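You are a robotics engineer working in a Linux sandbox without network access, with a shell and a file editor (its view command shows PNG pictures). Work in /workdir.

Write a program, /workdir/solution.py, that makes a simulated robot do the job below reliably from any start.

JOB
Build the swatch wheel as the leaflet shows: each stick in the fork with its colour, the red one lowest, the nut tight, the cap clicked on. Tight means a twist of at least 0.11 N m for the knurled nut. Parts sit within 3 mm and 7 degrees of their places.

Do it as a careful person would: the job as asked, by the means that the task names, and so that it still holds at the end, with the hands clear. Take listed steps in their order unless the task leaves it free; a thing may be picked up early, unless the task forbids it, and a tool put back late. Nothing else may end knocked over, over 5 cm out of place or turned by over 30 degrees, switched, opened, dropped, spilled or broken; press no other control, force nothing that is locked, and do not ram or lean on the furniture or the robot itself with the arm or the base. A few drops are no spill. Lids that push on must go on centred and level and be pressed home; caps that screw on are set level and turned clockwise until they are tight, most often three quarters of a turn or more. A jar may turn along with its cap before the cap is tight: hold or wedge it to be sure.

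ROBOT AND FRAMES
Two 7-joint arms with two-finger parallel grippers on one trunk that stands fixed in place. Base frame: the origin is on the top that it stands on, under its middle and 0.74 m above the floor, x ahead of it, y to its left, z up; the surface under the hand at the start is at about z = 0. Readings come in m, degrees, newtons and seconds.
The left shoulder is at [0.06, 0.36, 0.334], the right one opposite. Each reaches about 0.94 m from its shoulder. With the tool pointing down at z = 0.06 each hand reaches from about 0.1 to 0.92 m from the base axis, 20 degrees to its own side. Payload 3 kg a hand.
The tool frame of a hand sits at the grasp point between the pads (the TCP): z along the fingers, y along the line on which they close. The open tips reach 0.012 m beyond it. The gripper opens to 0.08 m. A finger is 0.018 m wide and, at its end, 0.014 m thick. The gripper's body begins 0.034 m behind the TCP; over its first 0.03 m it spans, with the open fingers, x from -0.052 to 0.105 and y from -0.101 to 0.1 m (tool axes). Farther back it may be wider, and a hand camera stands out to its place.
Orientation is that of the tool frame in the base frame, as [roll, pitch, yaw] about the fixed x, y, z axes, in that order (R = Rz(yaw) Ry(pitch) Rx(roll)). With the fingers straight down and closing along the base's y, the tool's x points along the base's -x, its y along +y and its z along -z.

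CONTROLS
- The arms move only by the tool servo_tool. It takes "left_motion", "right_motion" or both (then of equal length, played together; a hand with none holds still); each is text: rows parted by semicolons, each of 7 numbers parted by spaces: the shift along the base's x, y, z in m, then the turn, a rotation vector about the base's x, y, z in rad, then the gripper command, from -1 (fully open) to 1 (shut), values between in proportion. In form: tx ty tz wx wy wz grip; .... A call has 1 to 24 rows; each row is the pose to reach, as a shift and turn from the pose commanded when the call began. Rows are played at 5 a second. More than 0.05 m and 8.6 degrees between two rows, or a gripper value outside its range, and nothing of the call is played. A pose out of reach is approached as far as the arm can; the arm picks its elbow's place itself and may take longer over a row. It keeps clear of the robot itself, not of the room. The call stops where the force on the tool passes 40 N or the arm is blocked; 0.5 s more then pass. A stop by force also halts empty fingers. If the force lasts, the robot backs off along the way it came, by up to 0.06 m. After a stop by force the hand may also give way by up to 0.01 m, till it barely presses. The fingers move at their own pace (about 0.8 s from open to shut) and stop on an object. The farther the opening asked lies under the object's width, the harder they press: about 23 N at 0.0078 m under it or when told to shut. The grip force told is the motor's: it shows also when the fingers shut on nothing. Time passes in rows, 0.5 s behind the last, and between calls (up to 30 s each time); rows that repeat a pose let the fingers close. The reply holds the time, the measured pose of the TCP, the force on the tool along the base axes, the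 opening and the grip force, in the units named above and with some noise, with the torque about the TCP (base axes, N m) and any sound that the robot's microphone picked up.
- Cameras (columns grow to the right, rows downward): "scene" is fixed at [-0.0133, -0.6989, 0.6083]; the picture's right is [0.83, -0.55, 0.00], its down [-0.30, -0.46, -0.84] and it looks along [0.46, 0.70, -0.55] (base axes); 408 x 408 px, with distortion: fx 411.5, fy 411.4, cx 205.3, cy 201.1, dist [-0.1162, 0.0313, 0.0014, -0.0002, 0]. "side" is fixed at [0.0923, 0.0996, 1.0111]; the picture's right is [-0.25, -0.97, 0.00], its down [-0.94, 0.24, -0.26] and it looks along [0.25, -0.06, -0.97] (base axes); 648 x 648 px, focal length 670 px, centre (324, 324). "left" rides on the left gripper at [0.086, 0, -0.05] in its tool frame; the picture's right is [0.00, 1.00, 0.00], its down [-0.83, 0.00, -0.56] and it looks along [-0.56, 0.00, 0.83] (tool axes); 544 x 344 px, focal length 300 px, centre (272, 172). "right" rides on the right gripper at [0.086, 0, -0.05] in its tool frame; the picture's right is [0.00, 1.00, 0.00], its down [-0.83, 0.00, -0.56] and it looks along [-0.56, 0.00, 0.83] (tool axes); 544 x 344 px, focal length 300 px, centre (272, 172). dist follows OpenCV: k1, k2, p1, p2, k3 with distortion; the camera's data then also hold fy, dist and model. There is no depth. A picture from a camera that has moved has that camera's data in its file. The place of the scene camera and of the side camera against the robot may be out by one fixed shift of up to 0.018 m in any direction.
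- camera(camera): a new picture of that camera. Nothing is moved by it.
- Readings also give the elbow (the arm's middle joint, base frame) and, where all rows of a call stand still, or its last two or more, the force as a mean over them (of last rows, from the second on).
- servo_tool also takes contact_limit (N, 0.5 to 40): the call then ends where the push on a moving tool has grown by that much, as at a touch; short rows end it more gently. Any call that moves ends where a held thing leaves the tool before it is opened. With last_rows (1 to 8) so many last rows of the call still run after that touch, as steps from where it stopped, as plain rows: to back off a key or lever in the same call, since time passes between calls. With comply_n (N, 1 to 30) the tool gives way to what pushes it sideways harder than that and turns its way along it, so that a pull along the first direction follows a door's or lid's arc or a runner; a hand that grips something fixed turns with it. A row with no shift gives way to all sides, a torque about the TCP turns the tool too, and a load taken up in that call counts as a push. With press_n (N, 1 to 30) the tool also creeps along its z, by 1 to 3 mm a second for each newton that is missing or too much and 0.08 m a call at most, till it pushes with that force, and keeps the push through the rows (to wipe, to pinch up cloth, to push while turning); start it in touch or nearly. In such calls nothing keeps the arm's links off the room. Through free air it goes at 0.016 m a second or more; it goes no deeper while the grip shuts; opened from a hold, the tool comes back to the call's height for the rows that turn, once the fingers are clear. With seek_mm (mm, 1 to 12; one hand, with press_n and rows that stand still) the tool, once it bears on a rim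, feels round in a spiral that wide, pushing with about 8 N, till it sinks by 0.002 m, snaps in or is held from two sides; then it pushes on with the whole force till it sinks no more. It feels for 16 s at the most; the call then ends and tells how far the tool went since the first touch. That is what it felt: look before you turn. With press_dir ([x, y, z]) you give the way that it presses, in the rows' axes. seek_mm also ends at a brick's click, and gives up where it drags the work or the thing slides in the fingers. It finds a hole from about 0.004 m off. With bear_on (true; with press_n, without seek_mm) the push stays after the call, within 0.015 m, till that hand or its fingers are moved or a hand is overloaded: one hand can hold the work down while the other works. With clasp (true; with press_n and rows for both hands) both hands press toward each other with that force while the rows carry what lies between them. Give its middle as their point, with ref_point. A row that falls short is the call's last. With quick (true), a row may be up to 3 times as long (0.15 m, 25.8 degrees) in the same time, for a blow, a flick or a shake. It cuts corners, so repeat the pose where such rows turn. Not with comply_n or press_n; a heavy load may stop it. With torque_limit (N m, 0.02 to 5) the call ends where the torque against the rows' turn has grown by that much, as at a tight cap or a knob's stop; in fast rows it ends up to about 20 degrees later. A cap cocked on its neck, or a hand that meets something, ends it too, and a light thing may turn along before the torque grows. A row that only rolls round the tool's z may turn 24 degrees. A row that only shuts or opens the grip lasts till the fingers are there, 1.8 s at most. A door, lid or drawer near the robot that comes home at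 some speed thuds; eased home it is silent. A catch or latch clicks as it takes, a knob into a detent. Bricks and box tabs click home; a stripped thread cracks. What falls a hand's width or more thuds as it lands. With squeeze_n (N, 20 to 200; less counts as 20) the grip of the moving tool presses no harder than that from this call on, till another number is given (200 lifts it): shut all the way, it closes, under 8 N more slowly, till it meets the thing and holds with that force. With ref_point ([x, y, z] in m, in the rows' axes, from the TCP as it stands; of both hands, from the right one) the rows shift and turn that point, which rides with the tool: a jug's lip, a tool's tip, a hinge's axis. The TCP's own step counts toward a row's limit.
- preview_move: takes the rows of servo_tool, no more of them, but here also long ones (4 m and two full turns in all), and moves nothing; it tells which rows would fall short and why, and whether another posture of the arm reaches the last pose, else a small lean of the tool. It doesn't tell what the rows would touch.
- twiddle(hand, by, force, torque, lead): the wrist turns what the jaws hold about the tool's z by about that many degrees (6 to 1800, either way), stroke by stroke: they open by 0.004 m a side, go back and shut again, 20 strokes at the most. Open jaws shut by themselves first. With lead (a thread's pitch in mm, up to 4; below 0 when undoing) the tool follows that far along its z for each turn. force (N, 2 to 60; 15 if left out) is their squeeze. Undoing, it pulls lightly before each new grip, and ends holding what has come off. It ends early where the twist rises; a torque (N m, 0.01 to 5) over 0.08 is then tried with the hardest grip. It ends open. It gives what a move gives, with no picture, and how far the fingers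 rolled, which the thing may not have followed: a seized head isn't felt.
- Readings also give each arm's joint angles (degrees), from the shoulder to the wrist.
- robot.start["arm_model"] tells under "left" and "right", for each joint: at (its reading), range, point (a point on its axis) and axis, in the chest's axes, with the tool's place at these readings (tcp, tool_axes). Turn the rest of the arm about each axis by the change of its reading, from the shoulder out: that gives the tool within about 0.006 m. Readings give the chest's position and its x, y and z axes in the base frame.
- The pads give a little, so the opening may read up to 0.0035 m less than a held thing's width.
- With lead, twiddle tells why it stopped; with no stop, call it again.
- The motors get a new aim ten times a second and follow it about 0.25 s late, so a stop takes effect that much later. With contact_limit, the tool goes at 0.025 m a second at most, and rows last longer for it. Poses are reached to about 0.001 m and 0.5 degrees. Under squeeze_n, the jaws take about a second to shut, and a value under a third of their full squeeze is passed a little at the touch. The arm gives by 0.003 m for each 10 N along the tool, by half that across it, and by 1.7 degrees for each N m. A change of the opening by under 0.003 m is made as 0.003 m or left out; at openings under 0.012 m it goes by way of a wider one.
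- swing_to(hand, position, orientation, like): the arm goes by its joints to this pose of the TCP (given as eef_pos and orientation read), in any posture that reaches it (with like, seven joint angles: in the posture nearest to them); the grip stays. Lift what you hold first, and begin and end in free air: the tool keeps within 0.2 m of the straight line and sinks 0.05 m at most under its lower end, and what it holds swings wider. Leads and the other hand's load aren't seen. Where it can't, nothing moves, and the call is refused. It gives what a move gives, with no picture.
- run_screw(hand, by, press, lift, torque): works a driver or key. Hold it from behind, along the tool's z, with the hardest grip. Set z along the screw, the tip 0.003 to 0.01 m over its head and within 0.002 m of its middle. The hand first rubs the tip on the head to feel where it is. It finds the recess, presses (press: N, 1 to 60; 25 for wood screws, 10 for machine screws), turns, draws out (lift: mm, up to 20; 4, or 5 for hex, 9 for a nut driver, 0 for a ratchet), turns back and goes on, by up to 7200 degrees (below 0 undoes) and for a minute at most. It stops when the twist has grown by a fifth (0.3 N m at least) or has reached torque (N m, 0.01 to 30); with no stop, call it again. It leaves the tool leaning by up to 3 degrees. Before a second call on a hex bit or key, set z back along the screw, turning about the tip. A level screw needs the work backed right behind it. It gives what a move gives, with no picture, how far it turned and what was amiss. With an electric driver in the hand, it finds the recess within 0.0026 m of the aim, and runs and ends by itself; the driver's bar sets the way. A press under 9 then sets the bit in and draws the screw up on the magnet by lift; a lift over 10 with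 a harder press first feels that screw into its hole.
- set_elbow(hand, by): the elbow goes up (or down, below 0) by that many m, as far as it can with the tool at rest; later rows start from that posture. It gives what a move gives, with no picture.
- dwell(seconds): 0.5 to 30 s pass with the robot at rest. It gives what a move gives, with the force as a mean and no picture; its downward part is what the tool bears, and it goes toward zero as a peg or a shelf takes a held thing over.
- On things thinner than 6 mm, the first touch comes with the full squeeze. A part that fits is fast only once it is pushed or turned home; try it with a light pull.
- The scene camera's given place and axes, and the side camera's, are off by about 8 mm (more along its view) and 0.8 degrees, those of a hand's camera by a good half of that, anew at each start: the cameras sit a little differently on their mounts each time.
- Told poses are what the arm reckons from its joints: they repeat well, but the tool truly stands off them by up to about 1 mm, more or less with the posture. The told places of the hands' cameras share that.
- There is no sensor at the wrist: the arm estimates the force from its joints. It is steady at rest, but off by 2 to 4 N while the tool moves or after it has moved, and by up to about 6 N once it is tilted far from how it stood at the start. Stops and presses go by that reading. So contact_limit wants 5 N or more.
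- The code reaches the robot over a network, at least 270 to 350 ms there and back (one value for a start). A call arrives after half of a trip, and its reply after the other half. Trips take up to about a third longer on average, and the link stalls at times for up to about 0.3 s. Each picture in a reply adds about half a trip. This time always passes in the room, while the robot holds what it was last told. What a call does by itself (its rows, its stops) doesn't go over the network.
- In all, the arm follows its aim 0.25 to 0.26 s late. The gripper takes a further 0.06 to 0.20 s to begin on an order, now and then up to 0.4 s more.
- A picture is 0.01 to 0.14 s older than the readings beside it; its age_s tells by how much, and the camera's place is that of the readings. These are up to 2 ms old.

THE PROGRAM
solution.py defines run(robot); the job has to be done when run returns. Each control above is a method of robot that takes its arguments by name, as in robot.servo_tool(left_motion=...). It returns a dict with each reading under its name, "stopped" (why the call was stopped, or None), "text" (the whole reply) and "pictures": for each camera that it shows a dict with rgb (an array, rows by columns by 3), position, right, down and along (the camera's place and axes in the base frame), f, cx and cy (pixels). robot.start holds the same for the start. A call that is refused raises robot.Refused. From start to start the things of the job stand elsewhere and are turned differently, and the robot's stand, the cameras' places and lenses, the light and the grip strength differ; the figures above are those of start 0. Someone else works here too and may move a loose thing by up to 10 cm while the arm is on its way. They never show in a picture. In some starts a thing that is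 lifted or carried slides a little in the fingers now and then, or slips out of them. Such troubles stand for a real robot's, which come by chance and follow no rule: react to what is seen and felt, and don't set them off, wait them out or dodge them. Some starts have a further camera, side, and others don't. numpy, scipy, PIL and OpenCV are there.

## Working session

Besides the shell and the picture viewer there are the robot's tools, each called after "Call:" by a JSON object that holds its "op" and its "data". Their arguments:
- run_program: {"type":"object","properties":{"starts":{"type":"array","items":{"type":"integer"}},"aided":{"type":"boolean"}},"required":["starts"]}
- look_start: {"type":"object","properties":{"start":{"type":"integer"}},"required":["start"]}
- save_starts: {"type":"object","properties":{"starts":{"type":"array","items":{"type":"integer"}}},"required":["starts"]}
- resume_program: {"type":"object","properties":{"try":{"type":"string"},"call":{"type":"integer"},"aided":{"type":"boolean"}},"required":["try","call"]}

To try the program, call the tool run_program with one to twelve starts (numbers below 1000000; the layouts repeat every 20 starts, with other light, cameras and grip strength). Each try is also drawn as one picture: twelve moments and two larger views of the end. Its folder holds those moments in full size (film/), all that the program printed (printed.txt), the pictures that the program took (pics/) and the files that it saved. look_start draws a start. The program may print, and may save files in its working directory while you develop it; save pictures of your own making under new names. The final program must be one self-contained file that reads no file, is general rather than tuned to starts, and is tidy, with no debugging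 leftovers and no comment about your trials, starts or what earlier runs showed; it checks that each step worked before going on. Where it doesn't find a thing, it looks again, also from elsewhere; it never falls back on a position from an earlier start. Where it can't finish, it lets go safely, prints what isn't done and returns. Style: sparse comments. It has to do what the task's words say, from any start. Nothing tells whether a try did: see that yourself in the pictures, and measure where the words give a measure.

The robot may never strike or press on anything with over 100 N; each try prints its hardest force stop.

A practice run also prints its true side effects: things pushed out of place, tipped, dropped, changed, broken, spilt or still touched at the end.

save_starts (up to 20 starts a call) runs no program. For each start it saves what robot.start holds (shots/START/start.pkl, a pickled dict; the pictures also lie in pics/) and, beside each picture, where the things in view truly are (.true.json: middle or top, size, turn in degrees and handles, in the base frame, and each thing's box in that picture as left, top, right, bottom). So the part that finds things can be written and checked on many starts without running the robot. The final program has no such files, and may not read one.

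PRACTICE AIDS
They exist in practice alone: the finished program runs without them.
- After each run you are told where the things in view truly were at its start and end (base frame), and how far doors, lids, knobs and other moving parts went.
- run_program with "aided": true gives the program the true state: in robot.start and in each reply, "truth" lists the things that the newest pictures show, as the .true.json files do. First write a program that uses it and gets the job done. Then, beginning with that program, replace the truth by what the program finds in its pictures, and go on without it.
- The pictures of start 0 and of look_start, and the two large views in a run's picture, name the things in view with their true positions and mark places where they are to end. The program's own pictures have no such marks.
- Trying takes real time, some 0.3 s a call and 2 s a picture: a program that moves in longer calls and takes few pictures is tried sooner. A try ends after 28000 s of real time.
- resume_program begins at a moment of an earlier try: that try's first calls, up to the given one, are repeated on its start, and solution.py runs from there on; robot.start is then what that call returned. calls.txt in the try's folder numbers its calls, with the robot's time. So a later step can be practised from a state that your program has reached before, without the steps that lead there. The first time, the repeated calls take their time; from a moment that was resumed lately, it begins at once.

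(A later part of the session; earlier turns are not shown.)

```bash
cd /workdir; ls; wc -l src/*; cat src/1_head.py; cat src/7_job.py
```

```text
__pycache__
dev
pics
runs
shots
solution.py
src
start0
view
  105 src/1_head.py
  170 src/2_view.py
  315 src/3_things.py
  357 src/4_arm.py
  254 src/5_look.py
  165 src/6_plan.py
  279 src/7_job.py
 1645 total
"""Builds the swatch wheel: collar, thirteen sticks, washer, nut and cap."""
import itertools
from collections import Counter, namedtuple
from functools import partial

import cv2
import numpy as np
from scipy.optimize import least_squares, linear_sum_assignment
from scipy.spatial.transform import Rotation

# Lengths are in m and angles in degrees. Poses are 4 x 4 matrices in the robot's base frame.
COLOURS = {
    'red': (.82, .20, .21), 'orange': (1.05, .58, .26), 'yellow': (1.01, .91, .27),
    'green': (.37, .77, .55), 'teal': (.19, .57, .61), 'blue': (.28, .46, .90),
    'purple': (.60, .39, .87), 'pink': (1.0, .61, .79), 'white': (1.0, 1.04, 1.06),
    'beige': (.89, .78, .61), 'brown': (.46, .32, .26), 'grey': (.46, .49, .54),
    'black': (.19, .19, .20)}
ORDER = list(COLOURS)
PARTS = ['collar'] + ORDER + ['washer', 'nut', 'cap']
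TABLE_TINT = np.array([0.84, 1.02, 1.17])

PLATE_TOP, PLATE_R, DOT_CIRCLE, DOT_R = 0.0122, 0.0901, 0.078, 0.0088
PIN_TOP, FORK_R, FORK_STEP = 0.0793, 0.065, 360 / 13
STICK_T, STICK_W, RING_R, HOLE_R, TIP_END = 0.002, 0.0111, 0.007, 0.00315, 0.119
TABLE_LEVEL, RACK_LEVEL, FIRST_LEVEL, RAILS = 0.001, 0.017, 0.025, (0.014, 0.075)
PROFILES = {  # (radius, z) from the bottom up
    'collar': [(0.009, 0.0005), (0.009, 0.012)], 'washer': [(0.013, 0.0004), (0.013, 0.008)],
    'nut': [(0.0125, 0.0038), (0.0125, 0.012)], 'cap': [(0.0077, 0.0002), (0.0077, 0.0147), (0.004, 0.02)]}
RADIUS = {kind: profile[0][0] for kind, profile in PROFILES.items()}
HEIGHT = {kind: profile[-1][1] for kind, profile in PROFILES.items()}
HOME_LEVEL = {'collar': 0.012, 'washer': 0.0495, 'nut': 0.059, 'cap': 0.0723}
THREAD_START, PITCH, STROKE = 0.0639, 0.0008, 140
TIGHT = 0.17  # N m: what the job asks, and a margin for the arm's own error
LEAFLET_W, LEAFLET_DEPTH, LEAFLET_H = 0.43, 0.14, 0.28
FINGER_TIP = 0.012


def shift(x=0.0, y=0.0, z=0.0):
    T = np.eye(4)
    T[:3, 3] = x, y, z
    return T


def spin(vector):
    T = np.eye(4)
    T[:3, :3] = cv2.Rodrigues(np.asarray(vector, float))[0]
    return T


def turn(axis, degrees):
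    return spin(np.eye(3)['xyz'.index(axis)] * np.radians(degrees))


def placed(point, yaw=0.0):
    return shift(*point) @ turn('z', yaw)


def pointing_down(lean=0.0):
    """Tool axes with the camera toward -x; a positive lean tips the hand toward +x."""
    return turn('y', 180 + lean)


def nudged(T, step):
    return T @ shift(*step[:3]) @ spin(step[3:6])


def rotvec(T):
    return Rotation.from_matrix(T[:3, :3]).as_rotvec()


def yaw_of(T):
    return np.degrees(np.arctan2(T[1, 0], T[0, 0]))


def apply(T, points):
    return np.asarray(points, float) @ T[:3, :3].T + T[:3, 3]


def length(v):
    return np.linalg.norm(v, axis=-1)


def apart(A, B):
    return float(length(A[:2, 3] - B[:2, 3]))


def wrap(degrees):
    return (degrees + 180) % 360 - 180


def grid(*axes):
    return np.array(list(itertools.product(*axes)), float)


def title(name):
    return name + ' stick' if name in COLOURS else name


inv = np.linalg.inv


class Trouble(Exception):
    """A step did not work out; it may be tried again."""


class Job:
    def __init__(self, robot):
        self.robot = robot
        self.room = Room([Arm(robot, 'left'), Arm(robot, 'right')])
        self.lookout, self.planner = Lookout(self.room), Planner(self.room)
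        self.subject, self.done = None, []

    # Taking and letting go

    def take(self, name, plan):
        def at_thing():
            return footing(name, room.loose[name]) @ grasp.pose

        room, arm, grasp = self.room, plan.arm, plan.grasp
        dbg('PLAN', name, arm.side, round(plan.cost, 2), 'lean', grasp.lean, grasp.pose[:3, 3] * 1e3, plan.pick, plan.place)
        self.subject = name, arm.side, grasp.lean
        room.go(arm, above(at_thing()), plan.pick)
        arm.move(opening=opening_for(grasp.width), rest=2)
        self.lookout.sight(arm.look(), name)
        arm.go_on(above(at_thing(), 0.025))
        self.lookout.sight(arm.look(), name)
        arm.go_on(at_thing(), contact_limit=8)
        if grasp.shallow:
            arm.move(arm.aim @ shift(z=0.0025), contact_limit=8)
        arm.move(opening=0.0)
        if not -0.0045 < arm.width - grasp.width < 0.003:
            raise Trouble('the fingers missed the %s' % title(name))
        thing = room.loose.pop(name)
        arm.holds, arm.held, arm.grasp = name, inv(arm.pose) @ thing, grasp
        arm.held[1, 3] -= apply(arm.held, (grasp.pose[0, 3], 0, 0) if name in COLOURS else (0, 0, HEIGHT[name] / 2))[1]
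        arm.move(shift(z=0.02) @ arm.aim, step=0.01, rest=0)
        arm.move(above(arm.aim, 0.08))
        self.check_held(arm)

    def check_held(self, arm):
        if arm.width < 0.004:
            raise Trouble('the %s slipped out of the fingers' % title(arm.holds))

    def carry(self, arm, T, joints):
        self.room.go(arm, T, joints)
        arm.move()
        self.check_held(arm)

    def release(self, arm, gap=0.008):
        arm.move(opening=arm.width + gap)
        arm.holds = None

    def set_down(self, arm, T, joints):
        name = arm.holds
        self.carry(arm, above(T), joints)
        arm.go_on(above(T, 0.01))
        arm.move(T, contact_limit=8)
        self.check_held(arm)
        self.room.loose[name] = at_rest(name, arm.pose @ arm.held)
        self.release(arm, 0.014)
        arm.move(above(arm.aim))

    def make_ready(self, name):
        """Moves a thing, or stands it up, until there is a plan to fit it. Gives that plan."""
        room = self.room
        if name not in room.loose:
            self.lookout.search(name)
        for _ in range(5):
            if name == 'cap' and room.loose[name] is not self.lookout.examined:
                self.lookout.examine(name)
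            plan = self.planner.fitting(name)
            if plan and plan.cost < 5:
                return plan
            lies = name in PROFILES and not is_upright(room.loose[name])
            move = lies and self.planner.standing(name) or self.planner.moving(name)
            if not move or (plan and plan.cost < move.cost + 3):
                break
            self.take(name, move)
            self.set_down(move.arm, move.goal, move.place)
        if not plan:
            raise Trouble('the %s cannot be reached' % title(name))
        return plan

    def leave_pin(self, arm, gap=0.008):
        """Lets go, rises, and gives a view of the wheel."""
        self.release(arm, gap)
        arm.move(shift(z=0.125 - arm.aim[2, 3]) @ arm.aim)
        return arm.look()

    # Sticks

    def thread_stick(self, k, arm):
        def over_pin(z, ahead):
            return base @ placed((0, 0, z), fork_yaw(k)) @ shift(ahead) @ inv(arm.held)

        eye = apply(inv(arm.held), arm.mount[:3, 3])
        ahead = max(0.0, 0.045 + 0.07 * eye[0] / eye[2])
        for attempt, offset in enumerate((0, 0, 0.0009, -0.0009, 0.0016, -0.0016)):
            if attempt:
                arm.go_on(threading_poses(self.room.base, k, arm.held)[0])
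            view = arm.look()
            self.lookout.sight_held(view, strict=False)
            base = self.lookout.sight_base(view, [arm.pose @ arm.held])
            arm.go_on(over_pin(PIN_TOP + 0.007, ahead), rest=2)
            self.lookout.sight_held(arm.look())
            arm.go_on(over_pin(PIN_TOP + 0.003, offset))
            dbg('hover', (inv(base) @ arm.pose @ arm.held)[:3, 3] * 1e3)
            stopped = arm.move(over_pin(PIN_TOP - 0.005, offset), step=0.002, contact_limit=6)
            self.check_held(arm)
            if self.ring_is_on(arm) and not stopped:
                break
            arm.move(shift(z=0.012) @ arm.aim, rest=0)
        else:
            raise Trouble('the stick does not go on the pin')
        arm.move(threading_poses(base, k, arm.held)[1], contact_limit=8)

    def ring_is_on(self, arm):
        """Whether the ring has come down with the hand, rather than being held up by the pin."""
        view, pivot = arm.look(), inv(arm.held)[0, 3]
        stick, changes = view.tool @ arm.held, grid(np.arange(-2, 16, 0.5), np.arange(-15, 16) * 0.001)
        poses = [stick @ shift(pivot) @ turn('y', angle) @ shift(slide - pivot) for angle, slide in changes]
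        outline = stick_outline(apply(inv(stick), view.eye), tip=False)
        scores = outline_scores(view, outline[outline[:, 0] < 0.02], poses)
        same = (changes[:, 0] < 4) & (abs(changes[:, 1]) < 0.0015)
        dbg('tipped', changes[scores.argmax()] * (1, 1e3), scores[same].max(), scores[~same].max())
        return scores[same].max() > scores.max() - 0.05

    def stick_is_seated(self, k, view):
        """Whether the stick lies in its fork. Its ring may still hang on the pin: the washer takes it down."""
        place = self.lookout.sight_base(view, [self.room.base @ seat(k)]) @ seat(k)
        lifts = grid(np.arange(0, 0.04, 0.0015), np.arange(0, 0.016, 0.0015), (-1.4, -0.7, 0, 0.7, 1.4))
        poses = [place @ placed((0, 0, ring), yaw) @ spin((0, (ring - fork) / FORK_R, 0)) for ring, fork, yaw in lifts]
        scores = outline_scores(view, stick_outline(apply(inv(place), view.eye)), poses)
        home = scores[lifts[:, 1] < 0.005].max()
        dbg('seated', lifts[scores.argmax()] * [1e3, 1e3, 1], home, scores.max())
        return home > max(0.4, scores.max() - 0.05)

    def add_stick(self, colour):
        k, plan = ORDER.index(colour), self.make_ready(colour)
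        self.take(colour, plan)
        self.carry(plan.arm, threading_poses(self.room.base, k, plan.arm.held)[0], plan.place)
        self.thread_stick(k, plan.arm)
        if not self.stick_is_seated(k, self.leave_pin(plan.arm, 0.006)):
            print('not seated', colour)
        self.room.stack += 1

    # Round parts

    def put_on_pin(self, kind, level):
        """Takes a part down the pin, to that level or until it bears on something. Gives the arm."""
        def at(z):
            return hub @ shift(z=z) @ inv(arm.held)

        def is_on():
            self.check_held(arm)
            return (inv(hub) @ arm.pose @ arm.held)[2, 3] < PIN_TOP - 0.004

        plan = self.make_ready(kind)
        arm = plan.arm
        self.take(kind, plan)
        arm.held = shift(*arm.held[:3, 3]) @ inv(pointing_down(plan.grasp.lean))
        self.carry(arm, plan.goal, plan.place)
        for attempt in range(4):
            view = arm.look()
            base = self.lookout.sight_base(view)
            self.lookout.sight_held(view, strict=False)
            hub = base @ turn('z', yaw_of(plan.goal) + 180 - yaw_of(base))
            arm.go_on(at(PIN_TOP + 0.005), rest=2)
            self.lookout.sight_held(arm.look())
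            arm.go_on(at(PIN_TOP + 0.002))
            arm.move(at(PIN_TOP - 0.005), step=0.002, contact_limit=6)
            if attempt and not is_on():
                arm.move(press_n=5, press_dir=[0, 0, -1], seek_mm=1 + attempt, rest=4)
            dbg('entry', (inv(hub) @ arm.pose @ arm.held)[:3, 3] * 1e3)
            if is_on():
                break
            arm.go_on(at(0.11))
        else:
            raise Trouble('the %s does not go on the pin' % kind)
        for _ in range(3):
            before = arm.aim[2, 3]
            if not arm.move(at(level), step=0.004, contact_limit=8) or before - arm.aim[2, 3] < 0.001:
                break
        dbg('down', (inv(hub) @ arm.pose @ arm.held)[:3, 3] * 1e3)
        return arm

    def height_on_pin(self, kind, view):
        height, share = part_on_pin(view, kind, self.lookout.sight_base(view))
        dbg('on pin', kind, height * 1e3, share)
        if share < 0.4:
            raise Trouble('the %s is not on the pin' % kind)
        return height

    def add_ring(self, kind):
        arm = self.put_on_pin(kind, max(0.034, HOME_LEVEL[kind] + 0.001))
        if self.height_on_pin(kind, self.leave_pin(arm)) > HOME_LEVEL[kind] + 0.003:
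            print('not home', kind)

    def add_nut(self, kind):
        arm = self.put_on_pin(kind, THREAD_START - 0.001)
        grip = placed((0, 0, 0.014), yaw_of(arm.aim) + 180) @ pointing_down()
        arm.holds, height, stops = None, THREAD_START, 0
        for _ in range(40):
            to_go = (height - HOME_LEVEL[kind]) / PITCH * 360
            stops = stops + 1 if arm.twiddle(np.clip(to_go - 60, 50, STROKE)) else 0
            arm.go_on(shift(*self.room.base[:2, 3], height) @ grip, rest=2)
            height = self.height_on_pin(kind, arm.look())
            arm.go_on(shift(*self.room.base[:2, 3], height) @ grip)
            if stops >= 2 and height < HOME_LEVEL[kind] + 0.0007:
                break
        else:
            raise Trouble('the nut does not get tight')
        self.leave_pin(arm, 0)

    def add_cap(self, kind):
        arm = self.put_on_pin(kind, HOME_LEVEL[kind])
        clicked = arm.heard_snap()
        height = self.height_on_pin(kind, self.leave_pin(arm))
        self.tmp = arm, height
        snap(self, 'cap set')
        self.press_cap(arm, height, clicked)

    def press_cap(self, arm, height, clicked):
        top = placed((*self.room.base[:2, 3], height + HEIGHT['cap'] + FINGER_TIP), yaw_of(arm.aim) + 180) @ pointing_down()
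        for force, step in ((24, 0.001), (37, 0.001), (40, 0.005)):
            if clicked:
                break
            arm.go_on(shift(z=0.004) @ top, opening=0.0, rest=4)
            arm.move(shift(z=-0.0005) @ top, contact_limit=6)
            arm.move(shift(z=-0.019) @ top, step=step, contact_limit=force)
            clicked = arm.heard_snap()
            dbg('press', force, clicked)
        arm.go_on(shift(z=0.02) @ top, opening=0.03)
        height = self.height_on_pin('cap', arm.look())
        if not clicked:
            print('no click', height)

    # The whole job

    def empty_hand(self):
        """Lays down what the hand still holds. Gives the place where it was last."""
        arm = self.room.last
        point = arm.pose[:3, 3] * (1, 1, 0)
        if arm.holds and arm.width > 0.004:
            arm.rise()
            place = self.planner.setting_down(arm.holds, arm, arm.held, arm.grasp)
            if not place:
                raise Trouble('there is no free place for the %s' % title(arm.holds))
            self.set_down(arm, *place[1:])
        elif arm.opening == 0:
            self.release(arm, 0.01)
        arm.holds = None
        return point

    def attempt(self, label, name, step, tries):
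        for attempt in range(tries):
            try:
                if attempt:
                    self.planner.failures[self.subject] += 1
                    point = self.empty_hand()
                    if name:
                        self.lookout.search(name, self.room.loose[name][:3, 3] if name in self.room.loose else point)
                step(name)
                return True
            except (Trouble, self.robot.Refused) as trouble:
                print('Setback:', trouble)
        return False

    def steps(self):
        adders = [self.add_ring] + [self.add_stick] * len(ORDER) + [self.add_ring, self.add_nut, self.add_cap]
        return ([('survey', None, lambda _: self.lookout.survey(), 3)] +
                [('ready ' + name, name, self.make_ready, 3) for name in PARTS] +
                [(name, name, add, 6) for name, add in zip(PARTS, adders)])

    def build(self):
        for step in self.steps():
            if not self.attempt(*step) and not step[0].startswith('ready'):
                print('Not done from', step[0])
                break
        self.attempt('end', None, lambda _: [self.empty_hand()] + [self.room.park(arm) for arm in self.room.arms], 3)


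def run(robot):
    Job(robot).build()
```

```bash
cd /workdir; cat src/4_arm.py; cat dev/build.sh
```

```text
FINGER_POINTS = 22
PALM = np.vstack([grid((-0.018, 0, 0.018), np.linspace(-0.1, 0.1, 15), [-0.035]),
                  grid((-0.03, 0.03), np.linspace(-0.1, 0.1, 9), (-0.06, -0.08, -0.1)),
                  grid([-0.052], (-0.02, 0, 0.02), (-0.043, -0.063, -0.083)),
                  grid([0.09], (-0.02, 0, 0.02), [-0.046]), grid([0.105], (-0.02, 0, 0.02), [-0.068]),
                  grid((0.05, 0.072), (-0.02, 0.02), [-0.06])])


def fingertips(opening):
    across = opening / 2 + np.array([0, 0.007, 0.014])
    return grid((-0.009, 0, 0.009), np.r_[across, -across], [FINGER_TIP])


def hand_body(T, opening, load=None):
    """Spheres (centre, radius) that outline the hand; the first FINGER_POINTS are its fingers."""
    knuckles = grid((-0.011, 0.011), (-opening / 2 - 0.024, opening / 2 + 0.024), [-0.015])
    points = np.vstack([fingertips(opening), knuckles, PALM] + ([] if load is None else [load]))
    return np.vstack([np.c_[apply(T, points), np.zeros(len(points))],
                      np.c_[apply(T, grid([0], [0], (-0.13, -0.2, -0.25))), np.full(3, 0.052)]])


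def above(T, rise=0.1):
    """A tool pose drawn back from T, upward and the way that the hand leans."""
    return shift(*(-0.9 * rise * T[:2, 2]), rise) @ T


def lowest(T, points):
    return apply(T, points)[:, 2].min()


def box_gap(P, poses, low, high):
    """How far each point is from the nearest of some like boxes that stand at these poses."""
    T = inv(np.array(list(poses) + [shift(z=-9)]))
    local = P @ T[:, :3, :3].transpose(0, 2, 1) + T[:, None, :3, 3]
    return np.maximum(low - local, local - high).max(2).min(0)


class Arm:
    """One arm: its readings, its kinematics, its moves and its camera."""

    def __init__(self, robot, side):
        self.robot, self.side = robot, side
        self.outward = 1 if side == 'left' else -1
        model, chest = robot.start['arm_model'][side], np.array(robot.start['chest position'])
        self.zero, self.limits = np.array(model['at'], float), np.array(model['range'], float)
        self.pivots, self.axes = model['point'] + chest, np.array(model['axis'], float)
        self.axes /= length(self.axes)[:, None]
        self.rest = shift(*(model['tcp'] + chest))
        self.rest[:3, :3] = Rotation.from_matrix(np.transpose(model['tool_axes'])).as_matrix()
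        self.shoulder = self.pivots[0]
        self.read(robot.start)
        self.aim, self.opening = self.pose.copy(), 0.08
        picture = robot.start['pictures'][side]
        camera = shift(*picture['position'])
        camera[:3, :3] = Rotation.from_matrix(np.c_[picture['right'], picture['down'], picture['along']]).as_matrix()
        self.mount = inv(self.pose) @ camera
        self.gains, self.finger_margin = np.ones(3, np.float32), 60
        self.holds, self.held, self.grasp = None, None, None
        self.home = placed((0.28, 0.42 * self.outward, 0.7), -45 * self.outward) @ pointing_down()
        self.home_joints = self.postures(self.home)[0][0]
        self.home_body = self.body(self.home_joints, 0.08)

    def read(self, reply):
        key = self.side + '_'
        self.pose = shift(*reply[key + 'eef_pos'])
        self.pose[:3, :3] = Rotation.from_euler('xyz', reply[key + 'orientation'], degrees=True).as_matrix()
        self.joints = np.array(reply[key + 'joint angles'], float)
        self.width, self.force = reply[key + 'gripper_width'], np.array(reply[key + 'contact_force'])
        self.reply = reply
        dbg(' ', self.side[0], self.pose[:3, 3] * 1e3, 'w', self.width, 'F', self.force, 'q', self.joints, reply.get('stopped') or '')
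        return reply

    def forward(self, joints):
        T, pivots, axes = np.eye(4), [], []
        for axis, point, angle in zip(self.axes, self.pivots, np.radians(joints - self.zero)):
            pivots.append(T[:3, :3] @ point + T[:3, 3])
            axes.append(T[:3, :3] @ axis)
            S = spin(axis * angle)
            S[:3, 3] = point - S[:3, :3] @ point
            T = T @ S
        return T @ self.rest, np.array(pivots), np.array(axes)

    def solve(self, T, joints):
        """The easiest posture for T near these joints, and its strain; None if T is out of reach."""
        low, high = self.limits.T
        room = np.array([20, 15, 20, 10, 20, 18, 14])
        ease = np.array([0, 0, 1 / 50, 0, 1 / 80, 0, 0])
        q = np.clip(joints, low + 2, high - 2)
        for _ in range(40):
            now, pivots, axes = self.forward(q)
            miss = np.r_[(T[:3, 3] - now[:3, 3]) * 5000, cv2.Rodrigues(T[:3, :3] @ now[:3, :3].T)[0][:, 0] * 1500]
            J = np.radians(np.c_[np.cross(axes, now[:3, 3] - pivots) * 5000, axes * 1500].T)
            excess = (q - np.clip(q, low + room, high - room)) / room * 2.5
            firm = (excess != 0) / room * 2.5
            step = np.linalg.solve(J.T @ J + np.diag(ease ** 2 + firm ** 2 + 2e-4),
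                                   J.T @ miss - ease ** 2 * q - firm * excess)
            q = q + step / max(1, abs(step).max() / 20)
            if abs(step).max() < 0.05:
                break
        if length(miss) > 5 or (q < low + 2.5).any() or (q > high - 2.5).any():
            return None
        return q, float(((ease * q) ** 2).sum() + (excess ** 2).sum())

    def postures(self, T):
        """Elbow-up postures for T, the easiest first."""
        wrist = apply(T, (0, 0, -0.2)) - self.shoulder
        seed = np.array([np.degrees(np.arctan2(wrist[1], wrist[0])) * self.axes[0, 2], 0, 0, 130, 0, 50, 0])
        now, _, axes = self.forward(seed)
        heading = T[:3, 0] - T[2, 0] * T[:3, 2] / T[2, 2] if abs(T[2, 2]) > 0.3 else T[:3, 0]
        roll = (np.degrees(np.arctan2(heading[1], heading[0])) - yaw_of(now)) * np.sign(axes[6, 2])
        middle = self.limits[6].mean()
        roll = middle + wrap(roll - middle)
        found = []
        for swivel, laps in itertools.product((0, -50, 50), (0, -np.sign(roll - middle))):
            if abs(roll + 360 * laps - middle) < 225 and not (found and found[0][1] < 0.5):
                result = self.solve(T, seed + [-swivel, 0, swivel, 0, 0, 0, roll + 360 * laps])
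                if result and all(abs(result[0] - q).max() > 10 for q, _ in found):
                    found.append(result)
        return sorted(found, key=lambda f: f[1])

    def body(self, joints, opening, load=None):
        """Spheres (centre, radius) that outline the arm from the elbow on, and what it holds."""
        T, pivots, axes = self.forward(joints)
        forearm = np.vstack([np.linspace(pivots[3], pivots[5], 5), pivots[5] - 0.07 * axes[5]])
        return np.vstack([hand_body(T, opening, load), np.c_[forearm, np.full(6, 0.07)]])

    @property
    def load(self):
        return None if self.holds is None else apply(self.held, points_of(self.holds))

    def move(self, T=None, opening=None, step=0.04, rest=1, **options):
        """A straight move. Gives the reason if it was stopped."""
        T = self.aim if T is None else T
        self.opening = self.opening if opening is None else opening
        grip = 1 - self.opening / 0.04
        while True:
            way, roll = T[:3, 3] - self.aim[:3, 3], rotvec(T @ inv(self.aim))
            count = int(max(1, np.ceil(length(way) / step), np.ceil(np.degrees(length(roll)) / 8)))
            parts = [k / count for k in range(1, min(count, 24 - rest) + 1)]
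            rows = [np.r_[way * f, roll * f, grip] for f in parts + parts[-1:] * rest]
            motion = '; '.join(' '.join('%.6f' % v for v in row) for row in rows)
            stopped = self.read(self.robot.servo_tool(**{self.side + '_motion': motion}, **options))['stopped']
            self.aim[:3, :3] = spin(rows[-1][3:6])[:3, :3] @ self.aim[:3, :3]
            self.aim[:3, 3] += rows[-1][:3]
            if stopped or 'press_n' in options or length(self.aim[:3, 3] - self.pose[:3, 3]) > 0.004:
                self.aim = self.pose.copy()
                return stopped or (None if 'press_n' in options else 'fell short')
            if parts[-1] == 1:
                return None

    def go_on(self, T, **options):
        """A straight move that has to arrive."""
        stopped = self.move(T, **options)
        if stopped:
            raise Trouble('the %s hand did not get through: %s' % (self.side, stopped))

    def rise(self):
        if self.aim[2, 3] < 0.1:
            self.move(above(self.aim, 0.12 - self.aim[2, 3]))

    def swing(self, T, joints):
        angles = Rotation.from_matrix(T[:3, :3]).as_euler('xyz', degrees=True)
        stopped = self.read(self.robot.swing_to(hand=self.side, position=T[:3, 3].tolist(),
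                                                orientation=angles.tolist(), like=joints.tolist()))['stopped']
        self.aim = (self.pose if stopped else T).copy()
        return stopped

    def heard_snap(self):
        return any(sound in str(self.reply.get('heard')) for sound in ('snap', 'click'))

    def twiddle(self, degrees):
        """Screws on what is between the fingers. Tells whether the twist rose to TIGHT."""
        reply = self.read(self.robot.twiddle(hand=self.side, by=float(degrees), force=12, torque=TIGHT, lead=PITCH * 1e3))
        dbg('twiddle', degrees, reply.get('fingers rolled'), reply.get('strokes'))
        self.aim, self.opening = self.pose.copy(), self.width
        return 'torque asked' in (reply['stopped'] or '')

    def look(self):
        view = View(self.robot.camera(camera=self.side)['pictures'][self.side], self)
        dbg_view(view)
        return view


class Room:
    """Where things are, and what the arms have to keep clear of."""

    def __init__(self, arms):
        self.arms = arms
        self.base, self.leaflet, self.racks, self.loose, self.stack = None, None, [], {}, 0
        self.parked, self.last = set(), arms[0]

    def other(self, arm):
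        return self.arms[arm is self.arms[0]]

    def placed_sticks(self):
        return [self.base @ seat(k) for k in range(self.stack)]

    def leaflet_gap(self, P):
        if self.leaflet is None:
            return np.maximum(P[:, 2] - LEAFLET_H - 0.02, 0.38 - P[:, 0])
        x, y, z = apply(inv(self.leaflet), P).T
        face = (z * LEAFLET_DEPTH - x * LEAFLET_H) / np.hypot(LEAFLET_H, LEAFLET_DEPTH)
        return np.max([face, abs(y) - LEAFLET_W / 2 - 0.005, z - LEAFLET_H - 0.01], 0)

    def wheel_gap(self, P):
        x, y, z = apply(inv(self.base), P).T
        r = np.hypot(x, y)
        level = FIRST_LEVEL + np.round(-np.degrees(np.arctan2(y, x)) / FORK_STEP) % 13 * STICK_T
        return np.min([np.maximum(r - PLATE_R, z - PLATE_TOP), np.maximum(abs(r - FORK_R) - 0.004, z - level - 0.009),
                       np.maximum(r - 0.004, z - PIN_TOP), self.sticks_gap(P, self.placed_sticks())], 0)

    @staticmethod
    def sticks_gap(P, sticks):
        return np.minimum(box_gap(P, sticks, (-RING_R, -RING_R, -1), (0.085, RING_R, 0.001)),
                          box_gap(P, sticks, (0.085, -0.0075, -1), (TIP_END, 0.0075, 0.004)))

    def racks_gap(self, P):
        return np.min([box_gap(P, self.racks, (-0.008, -0.028, -1), (0.095, 0.028, -0.011))] +
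                      [box_gap(P, self.racks, (x - 0.005, -0.028, -1), (x + 0.005, 0.028, -0.001)) for x in RAILS], 0)

    def things_gap(self, P, but=None):
        """The room round all that lies on the top, but one thing."""
        gaps = [self.racks_gap(P), self.sticks_gap(P, [T for n, T in self.loose.items() if n in COLOURS and n != but])]
        for kind, T in self.loose.items():
            if kind in PROFILES and kind != but:
                middle = middle_of(kind, T)
                gaps.append(np.maximum(length(P[:, :2] - middle[:2]) - 0.015, P[:, 2] - middle[2] - 0.011))
        return np.min(gaps if self.base is None else gaps + [self.wheel_gap(P)], 0)

    def robot_gap(self, arm, spheres, swinging=False):
        """The room round the post in the middle and round the stands of both arms."""
        x, y, z, radius = spheres.T
        gaps = [np.max([x - 0.078, abs(y) - 0.028, abs(z - 0.09) - 0.017], 0) - 0.004,
                np.hypot(x + 0.18 * np.clip(z - 0.11, 0, 1), y) - np.interp(z, (0.08, 0.12), (0.06, 0.045))]
        for other in self.arms:
            stand = np.interp(z, (0.02, 0.045, 0.2, 0.26), (0.09, 0.108, 0.112, 0.13))
            if other is arm:
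                stand -= 0.07 * (radius > 0.06) + 0.008 * (radius > 0)
            elif swinging:
                stand += np.interp(z + radius, (0.08, 0.14), (0, 0.055))
            gaps.append(np.maximum(length(spheres[:, :2] - other.shoulder[:2]) - stand, z - 0.42))
        return np.min(gaps, 0)

    def clearance(self, arm, spheres, beside, target=None):
        """The least room left round an arm's body, beyond the margins.

        beside is the other arm's body. With a target the fingers are reaching in; without, the arm swings.
        """
        P, radius = spheres[:, :3], spheres[:, 3]
        reach = [T[:2, 3] for T in self.racks + list(self.loose.values())] + [(0, 0)]
        walls = np.maximum((0.74, 0.62), np.max(reach, 0) + (0.1, 0.16))
        margin = np.full(len(P), 0.004 if target else 0.008)
        margin[:FINGER_POINTS] *= target is None
        gaps = [P[:, 2] - margin / 2, self.things_gap(P, target) - margin, self.leaflet_gap(P) - 0.01,
                (walls - P[:, :2]).min(1), self.robot_gap(arm, spheres, target is None),
                (length(P[:, None] - beside[:, :3]) - beside[:, 3]).min(1) - 0.04]
        return float((np.min(gaps, 0) - radius).min())

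    def reach(self, arm, poses, opening, target=None):
        """The posture for the first of these poses from which all of them are in reach and clear.

        Gives it with its cost, or None.
        """
        best, beside = None, self.other(arm).home_body
        targets, hands = [None] + [target] * len(poses), [hand_body(T, opening) for T in poses]
        if any(self.clearance(arm, hand, beside, s) < 0 for hand, s in list(zip(hands, targets))[::-1]):
            return None
        tight = min((self.robot_gap(arm, hand) - hand[:, 3]).min() for hand in hands)
        extra = 100 * max(0.0, 0.02 - tight) + 5 * max(0.0, length(poses[0][:2, 3] - arm.shoulder[:2]) - 0.55)
        for first, _ in arm.postures(poses[0]):
            q, cost = first, 0.0
            for T, s in zip(poses, targets):
                result = arm.solve(T, q)
                if not result or self.clearance(arm, arm.body(result[0], opening), beside, s) < 0:
                    break
                q, cost = result[0], max(cost, result[1])
            else:
                if best is None or cost + extra < best[1]:
                    best = first, cost + extra
        return best

    def path_is_clear(self, arm, start, end):
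        def room(q):
            return self.clearance(arm, arm.body(q, arm.opening, arm.load), beside)

        beside = self.other(arm).body(self.other(arm).joints, 0.08)
        ends = [arm.forward(q)[0][:3, 3] for q in (start, end)]
        least = min(0, room(start)) - 0.001
        for f in np.linspace(0, 1, int(abs(end - start).max() / 5) + 4)[1:-1]:
            q = start + f * (end - start)
            p = arm.forward(q)[0][:3, 3]
            if (room(q) < least or p[2] < min(ends[0][2], ends[1][2]) - 0.02 or
                    length(p - ends[0] - f * (ends[1] - ends[0])) > 0.12):
                return False
        return True

    def routes(self, arm, T, end):
        """Ways to the posture end, each a list of (pose, posture), the most direct first."""
        start = arm.joints
        if self.path_is_clear(arm, start, end):
            yield [(T, end)]
        here = arm.forward(start)[0]
        for stops, (rise, inward) in itertools.product(
                ([0.5], [0.25, 0.5, 0.75], [0, 0.33, 0.67, 1]),
                ((0.02, 0), (0.07, 0), (0.07, 0.5), (0.14, 0), (0.14, 0.5), (0.22, 0.3), (0.22, 0.8))):
            route, q = [], start
            for f in stops:
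                guess = start + f * (end - start)
                via = arm.forward(guess)[0]
                p = here[:3, 3] + f * (T[:3, 3] - here[:3, 3]) + (0, 0, rise)
                via[:3, 3] = p + inward * np.sin(np.pi * f) * (np.array([0.36, 0.05 * arm.outward, p[2]]) - p)
                result = arm.solve(via, guess)
                if not result or not self.path_is_clear(arm, q, result[0]):
                    break
                q = result[0]
                route.append((via, q))
            else:
                if self.path_is_clear(arm, q, end):
                    yield route + [(T, end)]

    def travel(self, arm, T, joints):
        """Brings the tool through free air to T, in that posture."""
        for _ in range(3):
            for route in self.routes(arm, T, joints):
                before = arm.joints
                try:
                    for via, q in route:
                        stopped = arm.swing(via, q)
                        if stopped:
                            raise Trouble('the %s arm was stopped on its way: %s' % (arm.side, stopped))
                    return
                except arm.robot.Refused as refusal:
                    dbg('refused', refusal)
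                    if arm.joints is not before:
                        break
        raise Trouble('the %s arm finds no clear way' % arm.side)

    def park(self, arm):
        if arm not in self.parked:
            arm.rise()
            self.travel(arm, arm.home, arm.home_joints)
            self.parked.add(arm)

    def go(self, arm, T, joints=None):
        """Takes the arm to T, with the other one out of its way."""
        if joints is None:
            found = self.reach(arm, [T], arm.opening)
            if found is None:
                raise Trouble('a place is out of reach of the %s arm' % arm.side)
            joints = found[0]
        self.park(self.other(arm))
        self.parked.discard(arm)
        self.last = arm
        arm.rise()
        self.travel(arm, T, joints)


#!/bin/bash
# build.sh [final | RUN SNAPNAME]   (prints the try and call for resume_program)
cd /workdir
if [ "$1" = final ]; then cat src/[1-8]*.py | grep -vE '^\s*(dbg(_view)?|snap)\(' > solution.py
else cat src/[1-8]*.py $EXTRA > solution.py
  if [ -n "$1" ]; then D=$(ls -d /workdir/runs/$1* | head -1); echo "REPLAY = ('$D/log.pkl', '$2')" >> solution.py
    python3 -c "
import pickle,re
L=pickle.load(open('$D/log.pkl','rb')); n=L['snaps']['$2'][0]
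print('$D'.split('/')[-1],'call',n,'refused before:',sum(isinstance(c[2],str) for c in L['calls'][:n]),'of',len(L['calls']),'calls.txt lines',len(open('$D/calls.txt').readlines()))"
  else echo "REPLAY = None" >> solution.py; fi
  cat dev/tail.py >> solution.py
fi
python3 -m py_compile solution.py && wc -l solution.py
```

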